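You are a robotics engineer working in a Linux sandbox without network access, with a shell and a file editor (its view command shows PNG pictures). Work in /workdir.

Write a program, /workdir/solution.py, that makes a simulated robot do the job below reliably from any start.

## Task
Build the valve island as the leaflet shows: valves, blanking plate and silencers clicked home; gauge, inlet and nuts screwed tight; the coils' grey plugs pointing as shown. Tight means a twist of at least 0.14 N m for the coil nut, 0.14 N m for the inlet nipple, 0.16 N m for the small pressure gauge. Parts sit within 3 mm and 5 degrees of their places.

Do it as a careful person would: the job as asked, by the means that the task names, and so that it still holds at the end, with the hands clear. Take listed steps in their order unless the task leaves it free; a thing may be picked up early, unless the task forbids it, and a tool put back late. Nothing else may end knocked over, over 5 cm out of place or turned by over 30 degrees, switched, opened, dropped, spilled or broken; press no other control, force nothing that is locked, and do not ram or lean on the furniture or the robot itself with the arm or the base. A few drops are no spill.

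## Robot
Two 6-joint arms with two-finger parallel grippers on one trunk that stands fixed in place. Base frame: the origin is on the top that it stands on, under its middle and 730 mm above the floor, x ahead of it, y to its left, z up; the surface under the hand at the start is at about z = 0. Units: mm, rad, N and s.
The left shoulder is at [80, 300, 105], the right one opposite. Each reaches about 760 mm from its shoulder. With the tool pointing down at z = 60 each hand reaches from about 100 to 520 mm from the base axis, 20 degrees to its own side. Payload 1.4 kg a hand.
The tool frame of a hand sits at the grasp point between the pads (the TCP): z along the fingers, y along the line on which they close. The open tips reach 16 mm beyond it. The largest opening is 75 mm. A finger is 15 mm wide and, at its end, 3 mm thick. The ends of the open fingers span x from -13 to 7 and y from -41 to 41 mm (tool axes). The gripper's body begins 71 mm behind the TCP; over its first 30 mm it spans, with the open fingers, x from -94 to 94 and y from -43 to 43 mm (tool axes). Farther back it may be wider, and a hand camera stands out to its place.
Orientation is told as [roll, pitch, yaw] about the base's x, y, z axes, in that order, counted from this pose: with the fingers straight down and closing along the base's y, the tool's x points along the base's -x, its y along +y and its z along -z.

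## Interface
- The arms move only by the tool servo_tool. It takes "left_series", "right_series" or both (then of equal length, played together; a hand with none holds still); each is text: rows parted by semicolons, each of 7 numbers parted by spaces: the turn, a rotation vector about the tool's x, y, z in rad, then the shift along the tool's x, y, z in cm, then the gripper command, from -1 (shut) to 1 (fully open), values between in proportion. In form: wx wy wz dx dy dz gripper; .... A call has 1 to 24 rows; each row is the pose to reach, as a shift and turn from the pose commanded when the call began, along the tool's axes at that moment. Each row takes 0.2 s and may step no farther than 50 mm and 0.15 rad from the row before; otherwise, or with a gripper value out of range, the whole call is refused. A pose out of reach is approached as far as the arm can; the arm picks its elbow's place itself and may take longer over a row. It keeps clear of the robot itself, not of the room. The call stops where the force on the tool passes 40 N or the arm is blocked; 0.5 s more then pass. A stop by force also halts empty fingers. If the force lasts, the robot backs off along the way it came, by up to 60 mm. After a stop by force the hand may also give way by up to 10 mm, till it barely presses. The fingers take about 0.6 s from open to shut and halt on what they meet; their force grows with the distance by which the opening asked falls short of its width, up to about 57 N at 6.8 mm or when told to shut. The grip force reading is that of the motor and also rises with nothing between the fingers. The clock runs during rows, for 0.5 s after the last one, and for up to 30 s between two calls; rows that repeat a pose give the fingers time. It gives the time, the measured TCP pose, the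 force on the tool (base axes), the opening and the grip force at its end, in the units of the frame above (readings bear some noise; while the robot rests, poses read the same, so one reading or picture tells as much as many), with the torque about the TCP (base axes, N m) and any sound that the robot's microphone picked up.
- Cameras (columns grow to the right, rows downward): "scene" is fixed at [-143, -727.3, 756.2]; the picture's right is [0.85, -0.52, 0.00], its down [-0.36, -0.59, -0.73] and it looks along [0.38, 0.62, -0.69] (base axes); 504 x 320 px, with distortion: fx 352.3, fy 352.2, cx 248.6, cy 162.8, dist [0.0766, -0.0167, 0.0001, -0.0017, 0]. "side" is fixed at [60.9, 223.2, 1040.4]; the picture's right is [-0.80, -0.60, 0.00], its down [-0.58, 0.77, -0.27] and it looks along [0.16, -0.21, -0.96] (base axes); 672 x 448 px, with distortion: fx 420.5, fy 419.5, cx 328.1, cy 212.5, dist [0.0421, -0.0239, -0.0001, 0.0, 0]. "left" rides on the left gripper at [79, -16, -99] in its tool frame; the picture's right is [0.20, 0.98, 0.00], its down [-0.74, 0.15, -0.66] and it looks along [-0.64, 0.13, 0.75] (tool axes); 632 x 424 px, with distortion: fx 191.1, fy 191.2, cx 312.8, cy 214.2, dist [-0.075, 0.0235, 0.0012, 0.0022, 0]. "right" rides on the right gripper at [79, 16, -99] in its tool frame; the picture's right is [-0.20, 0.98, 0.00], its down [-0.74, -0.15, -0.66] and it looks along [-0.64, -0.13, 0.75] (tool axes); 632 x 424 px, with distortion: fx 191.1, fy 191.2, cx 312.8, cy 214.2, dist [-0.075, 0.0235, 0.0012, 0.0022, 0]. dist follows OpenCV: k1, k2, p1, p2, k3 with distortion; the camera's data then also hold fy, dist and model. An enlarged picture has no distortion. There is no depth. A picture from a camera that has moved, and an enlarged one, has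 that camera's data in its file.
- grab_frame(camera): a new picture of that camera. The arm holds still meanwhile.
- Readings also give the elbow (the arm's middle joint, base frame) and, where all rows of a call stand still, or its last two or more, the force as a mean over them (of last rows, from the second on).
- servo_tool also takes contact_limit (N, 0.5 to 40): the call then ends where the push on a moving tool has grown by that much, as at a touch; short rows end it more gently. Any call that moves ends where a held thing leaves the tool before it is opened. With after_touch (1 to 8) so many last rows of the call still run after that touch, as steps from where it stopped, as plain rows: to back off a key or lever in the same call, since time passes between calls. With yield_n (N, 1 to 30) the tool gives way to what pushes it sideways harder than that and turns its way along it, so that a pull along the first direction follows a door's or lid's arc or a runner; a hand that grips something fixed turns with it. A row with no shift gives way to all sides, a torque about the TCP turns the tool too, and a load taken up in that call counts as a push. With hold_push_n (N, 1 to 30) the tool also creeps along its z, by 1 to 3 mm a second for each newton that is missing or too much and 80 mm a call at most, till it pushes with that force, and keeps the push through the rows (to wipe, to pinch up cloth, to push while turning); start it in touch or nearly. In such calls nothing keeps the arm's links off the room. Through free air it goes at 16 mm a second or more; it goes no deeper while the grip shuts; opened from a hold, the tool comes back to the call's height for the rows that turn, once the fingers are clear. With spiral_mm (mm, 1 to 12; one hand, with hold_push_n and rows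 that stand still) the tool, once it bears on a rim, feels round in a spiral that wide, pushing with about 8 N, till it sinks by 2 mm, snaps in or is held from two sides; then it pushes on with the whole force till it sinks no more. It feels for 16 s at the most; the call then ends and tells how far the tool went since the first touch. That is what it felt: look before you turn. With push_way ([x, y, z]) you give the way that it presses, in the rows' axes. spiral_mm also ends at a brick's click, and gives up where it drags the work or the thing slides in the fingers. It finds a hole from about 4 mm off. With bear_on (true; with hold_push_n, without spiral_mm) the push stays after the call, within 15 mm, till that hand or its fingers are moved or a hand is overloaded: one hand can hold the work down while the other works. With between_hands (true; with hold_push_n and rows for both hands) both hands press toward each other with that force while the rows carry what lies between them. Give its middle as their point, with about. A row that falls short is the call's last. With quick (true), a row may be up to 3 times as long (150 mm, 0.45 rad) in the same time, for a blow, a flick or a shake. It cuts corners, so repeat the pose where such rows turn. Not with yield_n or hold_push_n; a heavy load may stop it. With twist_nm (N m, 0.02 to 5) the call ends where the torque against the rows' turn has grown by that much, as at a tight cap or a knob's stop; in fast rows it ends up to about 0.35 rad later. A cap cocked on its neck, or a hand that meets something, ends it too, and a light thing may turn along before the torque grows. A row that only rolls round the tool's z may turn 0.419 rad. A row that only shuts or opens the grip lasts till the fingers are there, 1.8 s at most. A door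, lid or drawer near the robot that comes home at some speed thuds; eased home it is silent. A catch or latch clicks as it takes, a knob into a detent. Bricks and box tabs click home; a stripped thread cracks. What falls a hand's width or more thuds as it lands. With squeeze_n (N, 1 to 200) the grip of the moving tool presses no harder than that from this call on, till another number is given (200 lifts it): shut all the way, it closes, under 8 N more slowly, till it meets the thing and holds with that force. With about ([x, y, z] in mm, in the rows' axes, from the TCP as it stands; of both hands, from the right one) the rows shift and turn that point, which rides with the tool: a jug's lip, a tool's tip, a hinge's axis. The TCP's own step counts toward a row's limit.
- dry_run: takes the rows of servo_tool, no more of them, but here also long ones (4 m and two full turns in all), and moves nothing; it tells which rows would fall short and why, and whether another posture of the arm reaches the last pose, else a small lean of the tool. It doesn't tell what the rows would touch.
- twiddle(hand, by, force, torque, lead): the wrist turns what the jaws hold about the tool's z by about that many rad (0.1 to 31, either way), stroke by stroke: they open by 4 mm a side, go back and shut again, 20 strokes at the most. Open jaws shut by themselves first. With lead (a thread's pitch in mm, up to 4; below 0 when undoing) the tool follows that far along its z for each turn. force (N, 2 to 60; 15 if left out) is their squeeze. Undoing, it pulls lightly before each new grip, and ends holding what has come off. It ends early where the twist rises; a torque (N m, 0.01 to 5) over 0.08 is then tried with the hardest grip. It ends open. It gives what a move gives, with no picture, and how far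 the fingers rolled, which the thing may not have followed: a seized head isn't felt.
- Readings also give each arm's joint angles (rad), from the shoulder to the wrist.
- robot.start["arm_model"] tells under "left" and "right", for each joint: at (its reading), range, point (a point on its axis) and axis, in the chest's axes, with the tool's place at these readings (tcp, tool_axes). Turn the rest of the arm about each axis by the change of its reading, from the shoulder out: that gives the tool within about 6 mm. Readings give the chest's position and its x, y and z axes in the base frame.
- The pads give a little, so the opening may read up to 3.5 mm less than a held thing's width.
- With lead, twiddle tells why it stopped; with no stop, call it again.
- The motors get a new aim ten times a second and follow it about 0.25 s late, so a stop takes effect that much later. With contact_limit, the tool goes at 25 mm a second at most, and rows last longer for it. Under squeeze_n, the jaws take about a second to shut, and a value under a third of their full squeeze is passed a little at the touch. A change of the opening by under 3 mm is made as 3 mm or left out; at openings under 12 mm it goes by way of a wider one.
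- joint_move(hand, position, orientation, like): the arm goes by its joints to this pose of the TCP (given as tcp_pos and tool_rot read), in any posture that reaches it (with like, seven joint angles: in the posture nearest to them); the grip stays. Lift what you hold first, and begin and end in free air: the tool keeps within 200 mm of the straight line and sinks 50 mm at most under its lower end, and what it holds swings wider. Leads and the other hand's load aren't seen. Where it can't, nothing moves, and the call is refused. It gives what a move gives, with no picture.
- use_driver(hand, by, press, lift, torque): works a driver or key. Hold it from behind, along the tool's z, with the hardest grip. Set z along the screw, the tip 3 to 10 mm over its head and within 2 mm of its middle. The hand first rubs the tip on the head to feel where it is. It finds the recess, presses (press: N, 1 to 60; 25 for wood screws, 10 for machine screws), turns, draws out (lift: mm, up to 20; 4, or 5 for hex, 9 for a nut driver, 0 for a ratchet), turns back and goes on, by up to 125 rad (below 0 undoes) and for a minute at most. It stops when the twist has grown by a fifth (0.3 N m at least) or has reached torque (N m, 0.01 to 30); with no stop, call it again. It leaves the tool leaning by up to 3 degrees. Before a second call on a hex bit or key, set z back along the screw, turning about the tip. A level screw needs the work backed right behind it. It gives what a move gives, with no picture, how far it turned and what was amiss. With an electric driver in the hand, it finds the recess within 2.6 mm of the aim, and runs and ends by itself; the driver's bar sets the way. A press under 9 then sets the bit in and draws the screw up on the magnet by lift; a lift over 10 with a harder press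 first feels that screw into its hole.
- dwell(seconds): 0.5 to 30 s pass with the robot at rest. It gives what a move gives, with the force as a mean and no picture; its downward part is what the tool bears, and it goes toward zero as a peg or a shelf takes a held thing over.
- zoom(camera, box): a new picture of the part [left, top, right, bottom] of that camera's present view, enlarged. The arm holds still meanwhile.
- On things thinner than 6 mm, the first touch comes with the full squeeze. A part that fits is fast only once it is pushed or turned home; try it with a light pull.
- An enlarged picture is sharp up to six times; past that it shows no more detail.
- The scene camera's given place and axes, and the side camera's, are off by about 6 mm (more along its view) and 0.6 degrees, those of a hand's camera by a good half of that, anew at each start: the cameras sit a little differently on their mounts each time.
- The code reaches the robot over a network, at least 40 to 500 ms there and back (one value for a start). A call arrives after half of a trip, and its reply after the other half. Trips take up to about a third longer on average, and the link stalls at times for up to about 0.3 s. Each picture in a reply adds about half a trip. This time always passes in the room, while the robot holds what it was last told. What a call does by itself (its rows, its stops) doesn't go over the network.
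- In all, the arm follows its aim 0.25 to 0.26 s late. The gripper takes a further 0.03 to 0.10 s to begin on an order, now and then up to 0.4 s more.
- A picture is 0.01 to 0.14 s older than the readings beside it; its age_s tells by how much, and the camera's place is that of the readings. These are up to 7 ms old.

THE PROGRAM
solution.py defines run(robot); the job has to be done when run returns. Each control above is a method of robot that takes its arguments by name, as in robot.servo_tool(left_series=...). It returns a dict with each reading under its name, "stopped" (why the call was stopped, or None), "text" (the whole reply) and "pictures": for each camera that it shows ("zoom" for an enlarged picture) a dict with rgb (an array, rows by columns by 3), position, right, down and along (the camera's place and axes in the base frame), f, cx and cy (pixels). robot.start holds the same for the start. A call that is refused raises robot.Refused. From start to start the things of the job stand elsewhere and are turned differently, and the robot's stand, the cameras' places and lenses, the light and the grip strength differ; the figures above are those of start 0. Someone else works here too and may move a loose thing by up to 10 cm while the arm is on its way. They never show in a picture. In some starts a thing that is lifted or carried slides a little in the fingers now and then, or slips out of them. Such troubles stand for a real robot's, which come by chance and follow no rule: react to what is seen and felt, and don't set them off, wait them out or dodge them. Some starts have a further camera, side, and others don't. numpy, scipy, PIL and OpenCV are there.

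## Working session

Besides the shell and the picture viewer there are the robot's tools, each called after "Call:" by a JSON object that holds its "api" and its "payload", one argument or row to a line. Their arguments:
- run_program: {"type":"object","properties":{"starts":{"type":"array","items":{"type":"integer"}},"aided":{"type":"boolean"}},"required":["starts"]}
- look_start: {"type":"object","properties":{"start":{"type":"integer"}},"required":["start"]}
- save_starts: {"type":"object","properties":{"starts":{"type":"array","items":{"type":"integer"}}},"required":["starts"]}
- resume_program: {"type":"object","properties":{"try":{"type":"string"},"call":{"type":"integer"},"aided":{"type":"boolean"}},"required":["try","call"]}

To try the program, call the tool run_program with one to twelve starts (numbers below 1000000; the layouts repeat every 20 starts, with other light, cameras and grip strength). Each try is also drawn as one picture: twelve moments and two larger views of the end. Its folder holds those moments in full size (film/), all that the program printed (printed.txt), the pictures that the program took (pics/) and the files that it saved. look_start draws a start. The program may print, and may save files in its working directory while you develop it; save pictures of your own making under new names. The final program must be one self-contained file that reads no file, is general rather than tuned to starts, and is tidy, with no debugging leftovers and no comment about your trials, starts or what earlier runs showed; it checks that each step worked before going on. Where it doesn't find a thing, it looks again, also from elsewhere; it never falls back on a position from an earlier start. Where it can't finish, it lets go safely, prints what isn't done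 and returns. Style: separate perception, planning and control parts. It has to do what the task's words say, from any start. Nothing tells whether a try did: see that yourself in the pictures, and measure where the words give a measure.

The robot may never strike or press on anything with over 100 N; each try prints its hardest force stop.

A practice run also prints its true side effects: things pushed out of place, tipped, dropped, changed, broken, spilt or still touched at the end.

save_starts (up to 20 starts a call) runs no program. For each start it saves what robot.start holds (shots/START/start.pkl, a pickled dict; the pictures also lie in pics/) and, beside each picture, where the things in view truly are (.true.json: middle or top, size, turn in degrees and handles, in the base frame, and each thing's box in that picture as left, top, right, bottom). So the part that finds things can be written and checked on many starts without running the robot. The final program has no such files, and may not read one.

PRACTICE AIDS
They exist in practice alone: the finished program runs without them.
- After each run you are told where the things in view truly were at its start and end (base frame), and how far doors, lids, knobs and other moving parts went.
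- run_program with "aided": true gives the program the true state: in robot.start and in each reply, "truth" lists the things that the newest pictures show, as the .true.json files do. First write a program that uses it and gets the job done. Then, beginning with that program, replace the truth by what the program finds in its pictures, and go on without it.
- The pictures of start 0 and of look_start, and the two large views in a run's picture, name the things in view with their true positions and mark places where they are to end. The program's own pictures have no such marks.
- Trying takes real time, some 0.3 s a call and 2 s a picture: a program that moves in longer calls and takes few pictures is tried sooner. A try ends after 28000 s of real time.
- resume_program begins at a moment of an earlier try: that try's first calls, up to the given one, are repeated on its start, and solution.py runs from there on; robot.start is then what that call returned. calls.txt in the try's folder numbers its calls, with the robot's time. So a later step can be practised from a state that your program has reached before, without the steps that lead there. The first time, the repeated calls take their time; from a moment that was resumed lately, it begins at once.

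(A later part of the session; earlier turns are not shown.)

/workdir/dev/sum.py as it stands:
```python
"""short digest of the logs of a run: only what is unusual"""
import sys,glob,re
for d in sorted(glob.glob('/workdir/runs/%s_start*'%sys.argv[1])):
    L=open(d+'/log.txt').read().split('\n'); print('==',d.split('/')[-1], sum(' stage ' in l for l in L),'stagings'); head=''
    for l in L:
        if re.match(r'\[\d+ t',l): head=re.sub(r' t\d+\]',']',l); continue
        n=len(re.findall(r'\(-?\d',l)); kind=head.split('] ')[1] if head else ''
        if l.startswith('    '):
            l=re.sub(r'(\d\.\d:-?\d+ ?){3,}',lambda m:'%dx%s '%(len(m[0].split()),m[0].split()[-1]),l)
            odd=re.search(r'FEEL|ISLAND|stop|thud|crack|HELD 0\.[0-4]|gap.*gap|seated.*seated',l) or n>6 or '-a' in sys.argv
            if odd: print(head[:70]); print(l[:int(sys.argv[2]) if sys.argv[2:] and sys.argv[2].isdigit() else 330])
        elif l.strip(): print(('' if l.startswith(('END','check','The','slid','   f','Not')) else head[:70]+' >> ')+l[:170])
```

```bash
cd /workdir && ls src dev tools && wc -l src/*.py solution.py
```

```text
dev:
D.py
S.py
__pycache__
both.sh
c1.py
c2.py
c3.py
c4.py
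cal_meta.pkl
core.py
dbg1.py
dbg2.py
e1.py
e2.py
e3.py
e4.py
e5.py
e6.py
e7.py
e8.py
e9.py
fit.py
gmm.py
log.py
m_fin.py
m_man.py
m_parts.py
m_room.py
n.py
off.py
palette.py
pl.py
pt.py
res.sh
rig.py
starts.pkl
state.txt
sum.py
t1.py
t2.py
t3.py
t4.py
t5.py
t6.py
top.py
x.py

src:
00_head.py
10_geometry.py
20_solids.py
25_models.py
27_kinds.py
30_pictures.py
35_calibration.py
40_finding.py
45_scene.py
50_space.py
55_grasps.py
57_berth.py
60_arm.py
62_cell.py
65_handling.py
67_fitting.py
68_screwing.py
70_job.py

tools:
__pycache__
ed.py
sheet.py
truth.py
    20 src/00_head.py
   153 src/10_geometry.py
   190 src/20_solids.py
   118 src/25_models.py
   115 src/27_kinds.py
   301 src/30_pictures.py
    87 src/35_calibration.py
   231 src/40_finding.py
   168 src/45_scene.py
   197 src/50_space.py
   315 src/55_grasps.py
    78 src/57_berth.py
   169 src/60_arm.py
   172 src/62_cell.py
   151 src/65_handling.py
   169 src/67_fitting.py
    90 src/68_screwing.py
   133 src/70_job.py
  3022 solution.py
  5879 total
```

Call:
{"api": "run_program", "payload": {
  "starts": [78,79,92,93,95,97]
}}

```text
start 78: the program ran to its end; ended at 2639 s after 1209 calls; force stops 0; side effects: none; picture: runs/037_start78/film.png
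truly, at the start (base frame, mm): valve manifold middle [291.0, -67.0, 20.0], turned 177.0 degrees; solenoid coil middle [470.0, 360.0, 16.0], turned 34.0 degrees; solenoid coil middle [405.0, 363.0, 15.0], turned 106.0 degrees; solenoid coil middle [386.0, 160.0, 23.0], turned 100.0 degrees; blue valve middle [293.0, 167.0, 22.0], turned 132.0 degrees; coil nut middle [268.0, -306.0, 15.0], turned -59.0 degrees; red valve middle [281.0, 314.0, 22.0], turned 10.0 degrees; coil nut middle [269.0, -370.0, 15.0], turned 13.0 degrees; green valve middle [332.0, 69.0, 17.0], turned -90.0 degrees; coil nut middle [363.0, -301.0, 15.0], turned 43.0 degrees; blanking plate middle [307.0, -527.0, 16.0], turned 32.0 degrees; silencer middle [382.0, -456.0, 17.0], turned 94.0 degrees; silencer middle [540.0, -317.0, 8.0], turned -48.0 degrees; inlet nipple middle [325.0, -447.0, 19.0], turned 173.0 degrees; small pressure gauge middle [529.0, -396.0, 20.0], turned -87.0 degrees; valve board middle [365.0, 215.0, 10.0], turned -90.0 degrees
truly, at the end (base frame, mm): valve manifold middle [214.0, 10.0, 20.0], turned 133.0 degrees; solenoid coil middle [221.0, -29.0, 76.0], turned 132.0 degrees; solenoid coil middle [163.0, 33.0, 76.0], turned 132.0 degrees; solenoid coil middle [249.0, -59.0, 76.0], turned 129.0 degrees; blue valve middle [266.0, -45.0, 66.0], turned 133.0 degrees; coil nut middle [227.0, -23.0, 96.0], turned 45.0 degrees; red valve middle [237.0, -14.0, 66.0], turned 133.0 degrees; coil nut middle [255.0, -54.0, 96.0], turned 156.0 degrees; green valve middle [179.0, 48.0, 66.0], turned 133.0 degrees; coil nut middle [169.0, 38.0, 96.0], turned -135.0 degrees; blanking plate middle [208.0, 17.0, 40.0], turned 133.0 degrees; silencer middle [139.0, 60.0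, 45.0], turned -3.0 degrees; silencer middle [170.0, 89.0, 45.0], turned 96.0 degrees; inlet nipple middle [130.0, 101.0, 45.0], turned 163.0 degrees; small pressure gauge middle [298.0, -79.0, 42.0], turned -134.0 degrees; black plug middle [255.0, 379.0, 7.0], turned 90.0 degrees

start 79: the program ran to its end; ended at 2637 s after 1129 calls; force stops 0; side effects: none; picture: runs/037_start79/film.png
truly, at the start (base frame, mm): valve manifold middle [285.0, -107.0, 20.0], turned -125.0 degrees; solenoid coil middle [495.0, 139.0, 23.0], turned -77.0 degrees; solenoid coil middle [526.0, 305.0, 12.0], turned -55.0 degrees; solenoid coil middle [347.0, 273.0, 23.0], turned -171.0 degrees; blue valve middle [309.0, 94.0, 22.0], turned -104.0 degrees; coil nut middle [284.0, -387.0, 15.0], turned -170.0 degrees; red valve middle [277.0, 293.0, 22.0], turned -18.0 degrees; coil nut middle [268.0, -328.0, 15.0], turned 45.0 degrees; green valve middle [320.0, 215.0, 43.0], turned -90.0 degrees; coil nut middle [443.0, -538.0, 11.0], turned -40.0 degrees; blanking plate middle [474.0, -384.0, 17.0], turned -25.0 degrees; silencer middle [295.0, -500.0, 17.0], turned 88.0 degrees; silencer middle [349.0, -353.0, 17.0], turned -118.0 degrees; inlet nipple middle [390.0, -338.0, 19.0], turned -145.0 degrees; small pressure gauge middle [488.0, -474.0, 27.0], turned 167.0 degrees; valve board middle [365.0, 215.0, 10.0], turned -90.0 degrees
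truly, at the end (base frame, mm): valve manifold middle [222.0, 10.0, 20.0], turned 142.0 degrees; solenoid coil middle [235.0, -27.0, 76.0], turned 142.0 degrees; solenoid coil middle [168.0, 24.0, 76.0], turned 141.0 degrees; solenoid coil middle [268.0, -53.0, 76.0], turned 139.0 degrees; blue valve middle [282.0, -36.0, 66.0], turned 142.0 degrees; coil nut middle [273.0, -47.0, 96.0], turned -125.0 degrees; red valve middle [248.0, -10.0, 66.0], turned 142.0 degrees; coil nut middle [240.0, -21.0, 96.0], turned 128.0 degrees; green valve middle [182.0, 42.0, 66.0], turned 142.0 degrees; coil nut middle [173.0, 31.0, 96.0], turned -93.0 degrees; blanking plate middle [215.0, 16.0, 40.0], turned 142.0 degrees; silencer middle [166.0, 81.0, 45.0], turned -54.0 degrees; silencer middle [140.0, 48.0, 45.0], turned -71.0 degrees; inlet nipple middle [124.0, 86.0, 45.0], turned 172.0 degrees; small pressure gauge middle [319.0, -64.0, 42.0], turned 84.0 degrees; black plug middle [256.0, 379.0, 7.0], turned 90.0 degrees

start 92: the program ran to its end; ended at 2371 s after 1144 calls; force stops 0; side effects: none; picture: runs/037_start92/film.png
truly, at the start (base frame, mm): valve manifold middle [317.0, -1.0, 20.0], turned 139.0 degrees; solenoid coil middle [506.0, 458.0, 12.0], turned -40.0 degrees; solenoid coil middle [413.0, 352.0, 23.0], turned -119.0 degrees; solenoid coil middle [425.0, 216.0, 23.0], turned -135.0 degrees; blue valve middle [342.0, 226.0, 22.0], turned 27.0 degrees; coil nut middle [316.0, -192.0, 15.0], turned -30.0 degrees; red valve middle [267.0, 410.0, 22.0], turned -14.0 degrees; coil nut middle [263.0, -231.0, 15.0], turned -52.0 degrees; green valve middle [334.0, 298.0, 22.0], turned -4.0 degrees; coil nut middle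 [414.0, -441.0, 11.0], turned -100.0 degrees; blanking plate middle [465.0, -204.0, 17.0], turned 21.0 degrees; silencer middle [411.0, -201.0, 17.0], turned -179.0 degrees; silencer middle [384.0, -277.0, 17.0], turned 63.0 degrees; inlet nipple middle [392.0, -340.0, 19.0], turned 165.0 degrees; small pressure gauge middle [463.0, -298.0, 27.0], turned -5.0 degrees; valve board middle [365.0, 315.0, 10.0], turned -90.0 degrees
truly, at the end (base frame, mm): valve manifold middle [251.0, 23.0, 20.0], turned 146.0 degrees; solenoid coil middle [196.0, 34.0, 76.0], turned 145.0 degrees; solenoid coil middle [266.0, -13.0, 76.0], turned 143.0 degrees; solenoid coil middle [300.0, -37.0, 76.0], turned 145.0 degrees; blue valve middle [313.0, -19.0, 66.0], turned 146.0 degrees; coil nut middle [271.0, -7.0, 96.0], turned 65.0 degrees; red valve middle [278.0, 5.0, 66.0], turned 146.0 degrees; coil nut middle [305.0, -30.0, 96.0], turned -11.0 degrees; green valve middle [209.0, 52.0, 66.0], turned 146.0 degrees; coil nut middle [201.0, 40.0, 96.0], turned 96.0 degrees; blanking plate middle [244.0, 28.0, 40.0], turned 146.0 degrees; silencer middle [167.0, 55.0, 45.0], turned -54.0 degrees; silencer middle [190.0, 90.0, 45.0], turned 72.0 degrees; inlet nipple middle [149.0, 93.0, 45.0], turned -64.0 degrees; small pressure gauge middle [352.0, -45.0, 42.0], turned 141.0 degrees; fittings board middle [364.0, -308.0, 13.0], turned -92.0 degrees

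start 93: the program ran to its end; ended at 2115 s after 1034 calls; force stops 0; side effects: none; picture: runs/037_start93/film.png
truly, at the start (base frame, mm): valve manifold middle [224.0, -122.0, 20.0], turned 175.0 degrees; solenoid coil middle [381.0, 246.0, 23.0], turned -116.0 degrees; solenoid coil middle [357.0, 139.0, 23.0], turned -179.0 degrees; solenoid coil middle [316.0, 252.0, 23.0], turned 97.0 degrees; blue valve middle [249.0, 64.0, 22.0], turned -4.0 degrees; coil nut middle [161.0, -397.0, 15.0], turned -24.0 degrees; red valve middle [171.0, 209.0, 22.0], turned -147.0 degrees; coil nut middle [221.0, -368.0, 15.0], turned -152.0 degrees; green valve middle [235.0, 162.0, 43.0], turned -93.0 degrees; coil nut middle [384.0, -357.0, 15.0], turned 82.0 degrees; blanking plate middle [240.0, -581.0, 17.0], turned -158.0 degrees; silencer middle [302.0, -576.0, 17.0], turned -175.0 degrees; silencer middle [320.0, -315.0, 10.0], turned 176.0 degrees; inlet nipple middle [293.0, -488.0, 19.0], turned 169.0 degrees; small pressure gauge middle [374.0, -444.0, 27.0], turned -56.0 degrees; fittings board middle [264.0, -460.0, 13.0], turned -87.0 degrees
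truly, at the end (base frame, mm): valve manifold middle [242.0, -58.0, 20.0], turned -174.0 degrees; solenoid coil middle [319.0, -72.0, 76.0], turned -175.0 degrees; solenoid coil middle [277.0, -77.0, 76.0], turned -175.0 degrees; solenoid coil middle [193.0, -85.0, 76.0], turned -175.0 degrees; blue valve middle [317.0, -50.0, 66.0], turned -174.0 degrees; coil nut middle [193.0, -77.0, 96.0], turned 26.0 degrees; red valve middle [275.0, -55.0, 66.0], turned -174.0 degrees; coil nut middle [277.0, -69.0, 96.0], turned -111.0 degrees; green valve middle [191.0, -63.0, 66.0], turned -174.0 degrees; coil nut middle [318.0, -64.0, 96.0], turned -88.0 degrees; blanking plate middle [233.0, -59.0, 40.0], turned -174.0 degrees; silencer middle [153.0, -46.0, 45.0], turned 46.0 degrees; silencer middle [157.0, -88.0, 45.0], turned 160.0 degrees; inlet nipple middle [119.0, -71.0, 45.0], turned -24.0 degrees; small pressure gauge middle [364.0, -46.0, 42.0], turned 76.0 degrees; black hose middle [261.0, 347.0, 4.0]

start 95: the program ran to its end; ended at 2654 s after 1139 calls; force stops 0; side effects: none; picture: runs/037_start95/film.png
truly, at the start (base frame, mm): valve manifold middle [289.0, 45.0, 20.0], turned -9.0 degrees; solenoid coil middle [416.0, 412.0, 23.0], turned 146.0 degrees; solenoid coil middle [395.0, 267.0, 23.0], turned 134.0 degrees; solenoid coil middle [330.0, 286.0, 23.0], turned -171.0 degrees; blue valve middle [263.0, 246.0, 22.0], turned -114.0 degrees; coil nut middle [235.0, -139.0, 15.0], turned -100.0 degrees; red valve middle [275.0, 457.0, 22.0], turned 153.0 degrees; coil nut middle [268.0, -186.0, 15.0], turned -150.0 degrees; green valve middle [252.0, 335.0, 22.0], turned 89.0 degrees; coil nut middle [452.0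, -146.0, 11.0], turned 151.0 degrees; blanking plate middle [270.0, -335.0, 17.0], turned -90.0 degrees; silencer middle [303.0, -283.0, 17.0], turned 53.0 degrees; silencer middle [253.0, -277.0, 17.0], turned 11.0 degrees; inlet nipple middle [422.0, -266.0, 19.0], turned 160.0 degrees; small pressure gauge middle [288.0, -413.0, 20.0], turned -4.0 degrees; fittings board middle [315.0, -255.0, 13.0], turned -90.0 degrees
truly, at the end (base frame, mm): valve manifold middle [260.0, -43.0, 20.0], turned 10.0 degrees; solenoid coil middle [183.0, -34.0, 76.0], turned 9.0 degrees; solenoid coil middle [307.0, -12.0, 76.0], turned 9.0 degrees; solenoid coil middle [225.0, -26.0, 76.0], turned 9.0 degrees; blue valve middle [186.0, -55.0, 66.0], turned 10.0 degrees; coil nut middle [184.0, -41.0, 96.0], turned 37.0 degrees; red valve middle [228.0, -48.0, 66.0], turned 9.0 degrees; coil nut middle [225.0, -34.0, 96.0], turned -57.0 degrees; green valve middle [310.0, -34.0, 66.0], turned 10.0 degrees; coil nut middle [308.0, -20.0, 96.0], turned -12.0 degrees; blanking plate middle [269.0, -41.0, 40.0], turned -170.0 degrees; silencer middle [343.0, -7.0, 45.0], turned 63.0 degrees; silencer middle [351.0, -48.0, 45.0], turned -56.0 degrees; inlet nipple middle [383.0, -21.0, 45.0], turned 100.0 degrees; small pressure gauge middle [140.0, -63.0, 42.0], turned -69.0 degrees; valve board middle [317.0, 361.0, 10.0], turned -89.0 degrees

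start 97: the program ran to its end; ended at 2642 s after 1130 calls; force stops 0; side effects: none; picture: runs/037_start97/film.png
truly, at the start (base frame, mm): valve manifold middle [286.0, -60.0, 20.0], turned -42.0 degrees; solenoid coil middle [462.0, 129.0, 16.0], turned 33.0 degrees; solenoid coil middle [438.0, 305.0, 23.0], turned 147.0 degrees; solenoid coil middle [446.0, 238.0, 23.0], turned -121.0 degrees; blue valve middle [307.0, 176.0, 22.0], turned -95.0 degrees; coil nut middle [274.0, -335.0, 15.0], turned 174.0 degrees; red valve middle [308.0, 292.0, 22.0], turned -110.0 degrees; coil nut middle [311.0, -244.0, 15.0], turned -14.0 degrees; green valve middle [307.0, 240.0, 22.0], turned 86.0 degrees; coil nut middle [404.0, -488.0, 11.0], turned 10.0 degrees; blanking plate middle [338.0, -431.0, 17.0], turned -71.0 degrees; silencer middle [458.0, -513.0, 8.0], turned -62.0 degrees; silencer middle [444.0, -356.0, 17.0], turned 161.0 degrees; inlet nipple middle [369.0, -255.0, 19.0], turned 78.0 degrees; small pressure gauge middle [362.0, -328.0, 27.0], turned 94.0 degrees; valve board middle [350.0, 269.0, 10.0], turned -90.0 degrees
truly, at the end (base frame, mm): valve manifold middle [249.0, -50.0, 20.0], turned 11.0 degrees; solenoid coil middle [213.0, -34.0, 76.0], turned 10.0 degrees; solenoid coil middle [171.0, -42.0, 76.0], turned 10.0 degrees; solenoid coil middle [295.0, -19.0, 76.0], turned 9.0 degrees; blue valve middle [175.0, -64.0, 66.0], turned 11.0 degrees; coil nut middle [214.0, -42.0, 96.0], turned -36.0 degrees; red valve middle [217.0, -56.0, 66.0], turned 10.0 degrees; coil nut middle [173.0, -50.0, 96.0], turned 97.0 degrees; green valve middle [299.0, -40.0, 66.0], turned 11.0 degrees; coil nut middle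 [296.0, -27.0, 96.0], turned -26.0 degrees; blanking plate middle [258.0, -48.0, 40.0], turned 11.0 degrees; silencer middle [331.0, -13.0, 45.0], turned -36.0 degrees; silencer middle [339.0, -54.0, 45.0], turned -63.0 degrees; inlet nipple middle [371.0, -27.0, 45.0], turned 40.0 degrees; small pressure gauge middle [129.0, -73.0, 42.0], turned -160.0 degrees; black plug middle [256.0, 429.0, 7.0], turned 90.0 degrees
```

```bash
cd /workdir && python dev/sum.py 037 | cut -c1-220 | head -200
```

```text
== 037_start78 9 stagings
   found 14 err [-0.97 -1.57 -0.49] [1.02 2.31 0.78]
slid l [292. -69.] 177 -> [215.  10.] 131 got [215.   8.] 133
[524] blue valve l stage [ 360. -180.   -0.] c8 w58 [52. 38.] [301. 15 >> blue valve: the blue valve is not where it was
[524] blue valve l stage [ 360. -180.   -0.] c8 w58 [52. 38.] [301. 15
    refit 0.77 0.91 d2.5 gap57.6 <<533 stopped in row 6 (left hand): the held thing left the tool; the commanded pose is now the measured one>>
[524] blue valve l stage [ 360. -180.   -0.] c8 w58 [52. 38.] [301. 15 >>   searched [547] [[304. 153.  53.]] missing []
[639] blanking plate r SEAT c4 w57 [13.  0.] [ 305. -530.   15.] >> blanking plate: the blanking plate is not where it was
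[639] blanking plate r SEAT c4 w57 [13.  0.] [ 305. -530.   15.] >>   searched [655] [[ 305. -530.   15.]] missing []
[771] coil l SEAT c4 w23 [13.  8.] [470. 359.  17.]
    refit 0.76 0.83 d2.8 gap23.0 <<780 stopped in row 10 (left hand): the held thing left the tool; the commanded pose is now the measured one>>
[771] coil l SEAT c4 w23 [13.  8.] [470. 359.  17.] >>   GO FAILED the left arm was stopped: stopped in row 10 (left hand): the held thing left the tool; the commanded pose is now the measured one left [-0.13  0.45  1.49
[771] coil l SEAT c4 w23 [13.  8.] [470. 359.  17.] >> coil: the left arm was stopped: stopped in row 10 (left hand): the held thing left the tool; the commanded pose is now the measured one
[771] coil l SEAT c4 w23 [13.  8.] [470. 359.  17.] >>   searched [795] [[432. 230.  54.]] missing []
[860] coil nut r SEAT c4 w20 [0. 0.] [ 266. -373.   15.]
    refit 0.85 1.00 d3.4 gap19.8 (-0.3 3.5 21.4) (-0.2 0.0 4.4) 10x2.6:13 <<938 stopped in row 19 (right hand): the held thing left the tool; the commanded pose is now the measured one>> 6x2.6:7 | 17 9 12 24 25 28 21 13 
check coil seated 0.72 0.21 z-0.2 yaw-2.9
check coil seated 0.74 0.54 z-0.6 yaw-0.7
check coil seated 0.78 0.47 z-0.0 yaw-0.6
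The valve island is built.
END 1209 t 1606 cpu 159 mb 456
== 037_start79 6 stagings
 >>    TILT coil nut [443.0, -538.0, 11.0] 35 21
   found 14 err [-1.04 -4.64 -0.38] [1.48 2.59 1.49]
slid r [ 285. -111.] -125 -> [245.  10.] 152 got [251.   8.] 155
slid r [251.   8.] 155 -> [230.  10.] 145 got [240.   6.] 149
slid r [240.   6.] 149 -> [215.  10.] 140 got [223.   7.] 142
[399] silencer r SEAT c6 w15 [45. 45.] [ 292. -499.   16.] >> silencer: the silencer is not where it was
[399] silencer r SEAT c6 w15 [45. 45.] [ 292. -499.   16.] >>   searched [416] [[ 292. -499.   16.]] missing []
[416] silencer r SEAT c5 w15 [53. 38.] [ 350. -472.   16.]
    refit 0.87 0.58 d1.6 gap13.6 <<425 stopped in row 14 (right hand): the held thing left the tool; the commanded pose is now the measured one>>
[416] silencer r SEAT c5 w15 [53. 38.] [ 350. -472.   16.] >>   GO FAILED the right arm was stopped: stopped in row 14 (right hand): the held thing left the tool; the commanded pose is now the measured one right [-0.17 -
[416] silencer r SEAT c5 w15 [53. 38.] [ 350. -472.   16.] >> silencer: the right arm was stopped: stopped in row 14 (right hand): the held thing left the tool; the commanded pose is now the measured one
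[416] silencer r SEAT c5 w15 [53. 38.] [ 350. -472.   16.] >>   searched [439] [[ 389. -239.   39.]] missing []
[579] blanking plate r SEAT c3 w57 [8. 8.] [ 474. -390.   17.]
    refit 0.98 1.00 d1.7 gap57.4 <<589 stopped in row 10 (right hand): the held thing left the tool; the commanded pose is now the measured one>>
[579] blanking plate r SEAT c3 w57 [8. 8.] [ 474. -390.   17.] >>   GO FAILED the right arm was stopped: stopped in row 10 (right hand): the held thing left the tool; the commanded pose is now the measured one right [-0.
[579] blanking plate r SEAT c3 w57 [8. 8.] [ 474. -390.   17.] >> blanking plate: the right arm was stopped: stopped in row 10 (right hand): the held thing left the tool; the commanded pose is now the measured one
[579] blanking plate r SEAT c3 w57 [8. 8.] [ 474. -390.   17.] >>   searched [603] [[ 333. -355.   52.]] missing []
[760] coil nut r SEAT c4 w20 [0. 0.] [ 283. -394.   15.]
    refit 0.81 1.00 d1.0 gap19.5 (1.0 3.7 19.8) (-1.1 -0.1 5.0) 10x2.6:12 <<838 stopped in row 14 (right hand): the held thing left the tool; the commanded pose is now the measured one>> 2.6:-2 <<845 stopped in row 13 (r
[993] coil nut r stage [360. 180.   9.] c11 w20 [ 7. 38.] [ 445. -545.
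    refit 0.90 0.98 d4.5 gap19.5 <<1003 stopped in row 8 (right hand): the held thing left the tool; the commanded pose is now the measured one>>
[993] coil nut r stage [360. 180.   9.] c11 w20 [ 7. 38.] [ 445. -545. >>   GO FAILED the right arm was stopped: stopped in row 8 (right hand): the held thing left the tool; the commanded pose is now the measured one rig
[993] coil nut r stage [360. 180.   9.] c11 w20 [ 7. 38.] [ 445. -545. >> coil nut: the right arm was stopped: stopped in row 8 (right hand): the held thing left the tool; the commanded pose is now the measured one
[993] coil nut r stage [360. 180.   9.] c11 w20 [ 7. 38.] [ 445. -545. >>   searched [1017] [[ 519. -447.   36.]] missing []
check coil seated 0.75 0.22 z-0.1 yaw-1.6
check coil seated 0.77 0.53 z-0.3 yaw1.2
check coil seated 0.77 0.49 z-0.1 yaw-0.1
The valve island is built.
END 1129 t 1631 cpu 150 mb 537
== 037_start92 12 stagings
   found 14 err [ 0.16 -0.1  -0.47] [2.42 1.8  0.66]
slid r [318.  -0.] 139 -> [245.  25.] 148 got [251.  26.] 147
[253] inlet nipple l stage [210. 520.  -0.] c10 w11 [45. 45.] [ 220. - >> inlet nipple: the inlet nipple is not where it was
[253] inlet nipple l stage [210. 520.  -0.] c10 w11 [45. 45.] [ 220. - >>   searched [270] [[ 220. -100.   10.]] missing []
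[290] inlet nipple l SEAT c3 w11 [0. 0.] [150. -20.  17.]
    refit 0.86 0.83 d6.4 gap10.6 (3.7 -2.8 18.8) (0.3 0.1 5.9) 10x2.6:9 <<367 stopped in row 17 (left hand): the held thing left the tool; the commanded pose is now the measured one>> 2.6:1 <<374 stopped in row 17 (left 
[469] silencer r stage [ 249. -117.    8.] c11 w15 [0. 0.] [ 388. -270
    refit 0.92 0.91 d4.4 gap14.5 HELD 0.35 d0.9 a3
[561] red valve l stage [210. -90.  -0.] c10 w58 [23. 53.] [249. 408. 
    refit 0.72 0.90 d1.9 gap57.6 <<572 stopped in row 9 (left hand): the held thing left the tool; the commanded pose is now the measured one>>
[561] red valve l stage [210. -90.  -0.] c10 w58 [23. 53.] [249. 408.  >>   GO FAILED the left arm was stopped: stopped in row 9 (left hand): the held thing left the tool; the commanded pose is now the measured one left 
[561] red valve l stage [210. -90.  -0.] c10 w58 [23. 53.] [249. 408.  >> red valve: the left arm was stopped: stopped in row 9 (left hand): the held thing left the tool; the commanded pose is now the measured one
[561] red valve l stage [210. -90.  -0.] c10 w58 [23. 53.] [249. 408.  >>   searched [586] [[342. 349.  79.]] missing []
[684] coil l SEAT c3 w43 [15. 15.] [412. 354.  23.]
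    refit 0.81 0.91 d1.6 gap43.3 <<694 stopped in row 6 (left hand): the held thing left the tool; the commanded pose is now the measured one>>
[684] coil l SEAT c3 w43 [15. 15.] [412. 354.  23.] >>   GO FAILED the left arm was stopped: stopped in row 6 (left hand): the held thing left the tool; the commanded pose is now the measured one left [-0.1   0.33  1.61 
[684] coil l SEAT c3 w43 [15. 15.] [412. 354.  23.] >> coil: the left arm was stopped: stopped in row 6 (left hand): the held thing left the tool; the commanded pose is now the measured one
[684] coil l SEAT c3 w43 [15. 15.] [412. 354.  23.] >>   searched [709] [[430. 271.  63.]] missing []
check coil seated 0.74 0.19 z-0.5 yaw0.2
check coil seated 0.74 0.59 z-0.3 yaw-1.6
check coil seated 0.78 0.49 z0.1 yaw-0.6
The valve island is built.
END 1144 t 1420 cpu 182 mb 451
== 037_start93 8 stagings
   found 14 err [-0.01  3.27 -0.47] [2.26 1.67 0.44]
slid r [ 226. -119.] 174 -> [245. -50.] -177 got [244. -53.] -174
[806] coil nut r SEAT c4 w20 [0. 0.] [ 220. -365.   15.]
    refit 0.78 0.93 d0.6 gap19.4 (0.1 -0.3 23.3) (-0.9 0.5 5.5) 10x2.6:16 | ISLAND 0.60 19 22 24 33 30 30 18 15 17 25 27 24 ISLAND 0.60 37 ISLAND 0.59 seated 0.84 0.65 z2.1 yaw1.3
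check coil seated 0.75 -0.21 z0.4 yaw-1.3
check coil seated 0.70 0.65 z0.2 yaw-1.1
check coil seated 0.69 0.37 z-0.3 yaw-1.4
The valve island is built.
END 1034 t 1371 cpu 132 mb 500
== 037_start95 10 stagings
 >>    FALSE coil nut [ 267.94 -186.74   13.92]
   found 14 err [ 0.31  0.03 -0.49] [1.17 1.16 0.46]
slid r [290.  45.] -9 -> [260. -50.] 9 got [261. -40.] 10
slid r [261. -40.] 10 -> [260. -50.] 10 got [262. -40.] 10
slid r [262. -40.] 10 -> [260. -50.] 10 got [261. -40.] 10
[420] silencer r stage [389.  53.   8.] c10 w15 [0. 0.] [ 310. -288.   >> silencer: the silencer is not where it was
[420] silencer r stage [389.  53.   8.] c10 w15 [0. 0.] [ 310. -288.   >>   searched [436] [[ 310. -288.   16.]] missing []
[714] coil l SEAT c3 w23 [15. 15.] [397. 269.  23.]
    refit 0.83 0.94 d3.0 gap23.4 <<723 stopped in row 7 (left hand): the held thing left the tool; the commanded pose is now the measured one>>
[714] coil l SEAT c3 w23 [15. 15.] [397. 269.  23.] >>   GO FAILED the left arm was stopped: stopped in row 7 (left hand): the held thing left the tool; the commanded pose is now the measured one left [-0.39  0.21  1.86 
[714] coil l SEAT c3 w23 [15. 15.] [397. 269.  23.] >> coil: the left arm was stopped: stopped in row 7 (left hand): the held thing left the tool; the commanded pose is now the measured one
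[714] coil l SEAT c3 w23 [15. 15.] [397. 269.  23.] >>   searched [737] [[387. 168.  42.]] missing []
[867] coil nut r SEAT c4 w20 [0. 0.] [ 267. -186.   14.]
    refit 0.84 0.97 d1.6 gap19.8 (0.4 -0.7 19.4) (0.2 -0.1 4.2) 11x2.6:12 <<950 stopped in row 13 (right hand): the held thing left the tool; the commanded pose is now the measured one>> 2.6:-4 <<957 stopped in row 12 (r
check coil seated 0.79 0.55 z0.3 yaw-0.4
check coil seated 0.76 0.18 z-0.3 yaw-3.1
check coil seated 0.73 0.56 z-0.0 yaw-0.8
The valve island is built.
END 1139 t 1595 cpu 181 mb 457
== 037_start97 8 stagings
 >>    TILT coil nut [404.0, -488.0, 11.0] 39 51
   found 14 err [-0.18 -0.23 -0.28] [1.87 2.24 3.39]
slid r [287. -60.] -42 -> [245. -50.] 13 got [251. -44.] 8
slid r [251. -44.] 8 -> [245. -50.] 18 got [250. -47.] 11
[702] coil nut r SEAT c4 w20 [0. 0.] [ 312. -244.   15.]
    refit 0.80 0.98 d1.3 gap19.7 (-1.6 -3.8 19.9) (0.5 -0.7 4.9) 10x2.6:10 <<781 stopped in row 14 (right hand): the held thing left the tool; the commanded pose is now the measured one>> 2.6:-3 <<788 stopped in row 14 (
[933] coil nut r stage [220.  70.  12.] c15 w20 [40. 30.] [ 402. -490.
    refit 0.61 0.59 d8.3 gap22.3 HELD 0.48 d0.5 a1
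[955] coil nut r SEAT c4 w20 [0. 0.] [220.  70.   6.] >> coil nut: the coil nut lies otherwise than thought
[960] coil nut r SEAT c7 w20 [12.  0.] [222.  64.   8.] >> coil nut: the coil nut is not where it was
[960] coil nut r SEAT c7 w20 [12.  0.] [222.  64.   8.] >>   searched [978] [[222.  64.   8.]] missing []
[997] coil nut r SEAT c5 w20 [0. 0.] [170.  70.   6.]
    refit 0.85 0.87 d8.3 gap19.7 (-2.4 1.9 20.4) (0.5 -0.0 4.2) 10x2.6:13 <<1075 stopped in row 18 (right hand): the held thing left the tool; the commanded pose is now the measured one>> 2.6:3 <<1082 stopped in row 14 (
check coil seated 0.78 0.52 z-0.7 yaw0.3
check coil seated 0.76 0.13 z1.3 yaw-1.1
check coil seated 0.68 0.55 z-0.2 yaw-1.5
The valve island is built.
END 1130 t 1590 cpu 154 mb 456
```

View /workdir/runs/037_start78/film.png

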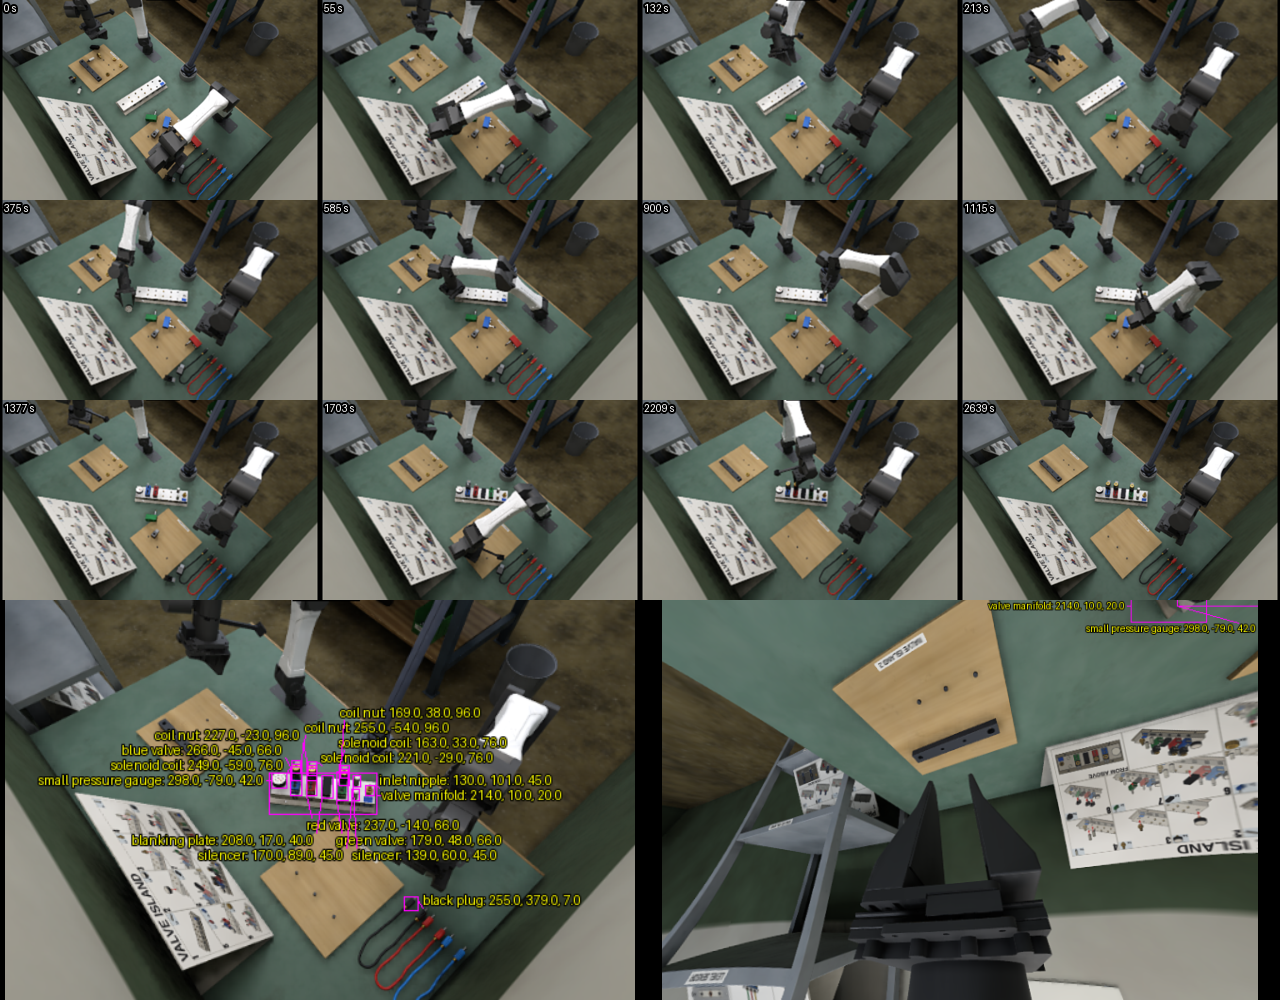

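```bash
cd /workdir; cp solution.py dev/good_037_dev.py; mkdir -p backup && cp -r src backup/src_037; ls shots | head -40; ls shots/9 shots/9/pics; ls runs; cat dev/D.py | head -60; cat src/00_head.py src/70_job.py
```

```text
0
1
10
11
12
13
14
15
16
17
18
19
2
3
4
5
6
7
8
9
shots/9:
pics
start.pkl

shots/9/pics:
000_left.json
000_left.png
000_left.true.json
000_right.json
000_right.png
000_right.true.json
000_scene.json
000_scene.png
000_scene.true.json
000_side.json
000_side.png
000_side.true.json
002_start19
003_start19
004_start20
005_start26
005_start32
006_start26
006_start27
006_start35
007_start26
008_start19
009_start19
009_start40
009_start41
009_start42
009_start43
009_start44
009_start45
009_start46
009_start47
009_start48
010_start54
011_start49
011_start50
012_start20
013_start20
013_start21
013_start22
013_start23
013_start24
013_start25
013_start26
013_start27
014_start28
014_start29
014_start30
014_start31
014_start33
014_start52
015_start52
016_start52
017_start30
018_start30
019_start30
020_start30
021_start30
022_start30
023_start30
024_start30
025_start34
025_start36
025_start37
025_start38
025_start39
025_start55
026_start38
027_start38
028_start60
028_start61
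028_start62
028_start63
028_start64
028_start65
029_start64
030_start66
030_start67
030_start68
030_start69
030_start70
030_start71
031_start69
032_start62
032_start67
032_start69
033_start69
034_start72
034_start73
034_start74
034_start75
034_start76
034_start77
035_start73
036_start73
037_start78
037_start79
037_start92
037_start93
037_start95
037_start97
"""dev helpers"""
import sys,pickle,glob,time; sys.path[:0]=['/workdir/tools','/workdir/dev']
from S import *
import S as SRC
from sheet import sheet
from truth import truth
FOOT={'left':np.array([60,300,0.]),'right':np.array([60,-300,0.])}
def read_pose(r,h): return pose(Rotation.from_euler('xyz',r[h+'_tool_rot']).as_matrix(),r[h+'_tcp_pos'])@TOOL_DOWN
def cam_of(p):
    u,_,vt=np.linalg.svd(np.array([p['right'],p['down'],p['along']],float).T); return pose(u@vt,p['position'])
def load_old(pat):
    out=[]
    for f in sorted(glob.glob(pat)):
        D=pickle.load(open(f,'rb')); L=D['log']
        for l in L:
            l['run']=f; l['start']=D['start']
            if l['pic']['rgb'].ndim<3: l['pic']['rgb']=cv2.imdecode(l['pic']['rgb'],1)
        for h in('left','right'):
            ls=[l for l in L if l['hand']==h]
            if not ls: continue
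            g=white_balance([D['start']['pictures'][h]['rgb']]+[l['pic']['rgb'] for l in ls[:12]])
            for l in ls:
                l['P']=P=Picture(l['pic'],cam_of(l['pic']),g); l['T']=read_pose(l['r'],h); l['q']=backward(FOOT[h],l['T'])
                gap=l['r'][h+'_finger_gap']; P.in_front=[(Shape(finger_solids(gap),spacing=20),inverse(P.camera)@l['T'])]
        out+=L
    return out
def draw(P,things,k=1,im=None,cols=((255,0,255),(0,255,255),(255,255,0),(0,0,255))):
    if im is None: im=cv2.resize(np.ascontiguousarray(P.rgb[...,::-1]),None,fx=k,fy=k,interpolation=cv2.INTER_CUBIC)
    for n,(sh,place) in enumerate(things):
        C=inverse(P.camera)@place; i=sh.visible_edges(inverse(C)[:3,3]); Q=carry(C,sh.points[i]); Q=Q[Q[:,2]>10]
        for u,v in (P.pixels(Q)+.5)*k-.5:
            if abs(u)<5000 and abs(v)<5000: cv2.circle(im,(int(round(u*16)),int(round(v*16))),10,cols[n%len(cols)],-1,cv2.LINE_AA,4)
    return im
def around(P,point,im,half,k=1,out=300):
    C=carry(inverse(P.camera),point); u,v=(P.pixels(C)+.5)*k-.5; r=half*P.focal/max(C[2],20)*k
    M=np.array([[out/2/r,0,out/2-u*out/2/r],[0,out/2/r,out/2-v*out/2/r]]); return cv2.warpAffine(im,M,(out,out),flags=cv2.INTER_CUBIC)
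def bundle(make,par,views,widths=(.5,.3,.2,.15,.15),fixed=(),prior=None,verbose=True,free=True):
    """views: [picture, place, others]"""
    par=dict(par); names=[k for k in par if k not in fixed]; prior=information(20,.3) if prior is None else prior
    for w in widths:
        sh=make(par,None); dP=[]
        for k in names:
            q=dict(par); q[k]+=0.001; s2=make(q,sh.counts); dP.append((s2.points-sh.points)/0.001)
        dP=np.array(dP); n=len(names); terms=[EdgeMatch(sh,v[1],v[0],w,v[2]) for v in views]
        for t in terms:
            if t.length: t.rates=np.c_[t.rates,np.einsum('knj,nj->nk',dP[:,t.shown],t.pull)]
        d=[np.zeros(6) for v in views]; x=np.zeros(n)
        for _ in range(5):
            Hs=np.eye(n)/2**2; bs=-x/2**2; keep=[]; scs=[]
            for t,di in zip(terms,d):
                if not t.length: keep.append(None); continue
                H,b,m=t.equations(np.r_[di,x]); scs.append(m/t.length)
                A=np.linalg.inv(H[:6,:6]+prior); b[:6]-=prior@di; Hs+=H[6:,6:]-H[6:,:6]@A@H[:6,6:]; bs+=b[6:]-H[6:,:6]@A@b[:6]; keep.append((A,H[:6,6:],b[:6]))
            dx=np.linalg.solve(Hs,bs); x+=dx
            for di,kp in zip(d,keep):
                if kp: di+=kp[0]@(kp[2]-kp[1]@dx)
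        if free:
            for v,di in zip(views,d): v[1]=v[1]@as_pose(di)
        for k,xi in zip(names,x): par[k]+=xi
    if verbose: print(round(np.mean(scs),3),{k:round(float(par[k]),2) for k in names})
"""Builds the valve island with two soft arms and their hand cameras.

Geometry    poses, solid models of the things, the arms' kinematics
Perception  fits the models to pictures, calibrates the arms, finds the parts
Planning    chooses grasps, regrasps and free paths
Control     moves the arms; picks, sets down, clicks in and screws in
Job         the leaflet's steps, each checked before the next

Lengths are in mm, angles in rad, forces in N.  A pose is a 4 x 4 matrix.
"""
from collections import Counter
from contextlib import suppress
from dataclasses import dataclass, field
from functools import cache, cached_property, lru_cache
from itertools import product

import cv2
import numpy as np
from scipy.spatial import ConvexHull, cKDTree
from scipy.spatial.transform import Rotation
# ======================================================================================
# The job
# ======================================================================================

class Job:
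    def __init__(self, cell):
        self.cell, self.scene, self.handler = cell, cell.scene, Handler(cell)

    def perform(self, move):
        """Carries one move out; after a setback, brings what is known up to date. Tells if it went well."""
        try:
            self.handler.pick(move)
            if move.seat:
                Fitter(self.handler, move).fit()
            else:
                self.handler.set_down(move)
            return True
        except Setback as setback:
            self.recover(move, setback)
            return False
        finally:
            self.scene.move_manifold(levelled(self.scene.manifold.place))

    def recover(self, move, setback):
        move.arm.mishaps.append(move.arm.joints)
        for _ in range(4):
            print(f"{move.part.kind.name}: {setback}")
            try:
                return self.handler.recover(move, setback)
            except Setback as further:
                setback = further
        if move.part.state == "held":
            raise Stuck(f"the {move.part.kind.name} can't be put back")

    def berth_manifold(self):
        """Slides the manifold to where both arms work well on it, and clears its way for that."""
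        unmovable, slides = set(), 0
        for tries in range(12):
            slide = slides < 3 and plan_slide(self.scene, self.cell.reliefs, unmovable)
            if not slide:
                return
            if slide.blockers:
                move = plan_removal(self.scene, slide.blockers[0], self.cell.reliefs, tries / 4, slide.swept)
                if move:
                    self.perform(move)
                else:
                    unmovable.add(slide.blockers[0])
            else:
                slides += 1
                with suppress(Setback):
                    self.handler.slide_manifold(slide)

    def fill(self, seat):
        """Moves a part until it is home in the seat."""
        scene, setbacks = self.scene, 0
        for arm in self.cell.arms:
            arm.mishaps = []
        for _ in range(24):
            if not scene.loose(seat.kind):
                self.cell.search()
            terms = scene, seat, self.cell.reliefs, 0.1 + setbacks
            move = plan_toward(*terms)
            if not move:
                setbacks += 2
                self.cell.search([part.centre for part in scene.loose(seat.kind)])
                self.berth_manifold()
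                move = plan_toward(*terms) or plan_room(*terms) or plan_rescue(*terms)
            setbacks += not (move and self.perform(move))
            if seat not in scene.empty_seats():
                return
            if setbacks > 16:
                break
        raise Stuck(f"the {seat.kind.name} can't be fitted")

    def check_over(self, seat, fast):
        """Looks at a seat's part and takes it home again if need be; tells if it was left alone."""
        for tries in range(4):
            part = self.scene.occupant(seat)
            if not part:
                return True
            move = plan_hold(self.scene, part, self.cell.reliefs, tries)
            if not move:
                break
            try:
                fitter = Fitter(self.handler, move, fast)
                self.handler.hover(move, move.goal)
                return not fitter.make_sure() and not tries
            except Setback as setback:
                self.recover(move, setback)
        raise Stuck(f"the {seat.kind.name} can't be checked")

    def straighten_coils(self):
        """Turns back each coil that its nut has dragged round, and tightens that nut again."""
        for coil, nut in zip(seats_of(COIL_KIND), seats_of(NUT_KIND)):
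            for _ in range(2):
                if self.check_over(coil, fast=True):
                    break
                self.check_over(nut, fast=False)

    def build(self):
        self.cell.explore()
        for _ in range(2):
            if self.scene.missing():
                self.cell.search()
        self.berth_manifold()
        for _ in range(2):
            for seat in self.scene.empty_seats():
                self.fill(seat)
            self.straighten_coils()
            if not self.scene.empty_seats():
                return
        raise Stuck("parts don't stay in their seats")

    def stand_clear(self):
        for arm in self.cell.arms:
            if arm.opening == 0:
                with suppress(Setback):
                    self.handler.let_go(arm)
        for arm in self.cell.arms:
            with suppress(Setback):
                self.cell.park(arm)


def run(robot):
    job = Job(Cell(robot))
    try:
        job.build()
        print("The valve island is built.")
    except (Setback, Stuck, robot.Refused) as trouble:
        left = ", ".join(seat.kind.name for seat in job.scene.empty_seats())
        print(f"Not done: {trouble}. Still to be fitted: {left or 'nothing else'}.")
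    finally:
        job.stand_clear()
```

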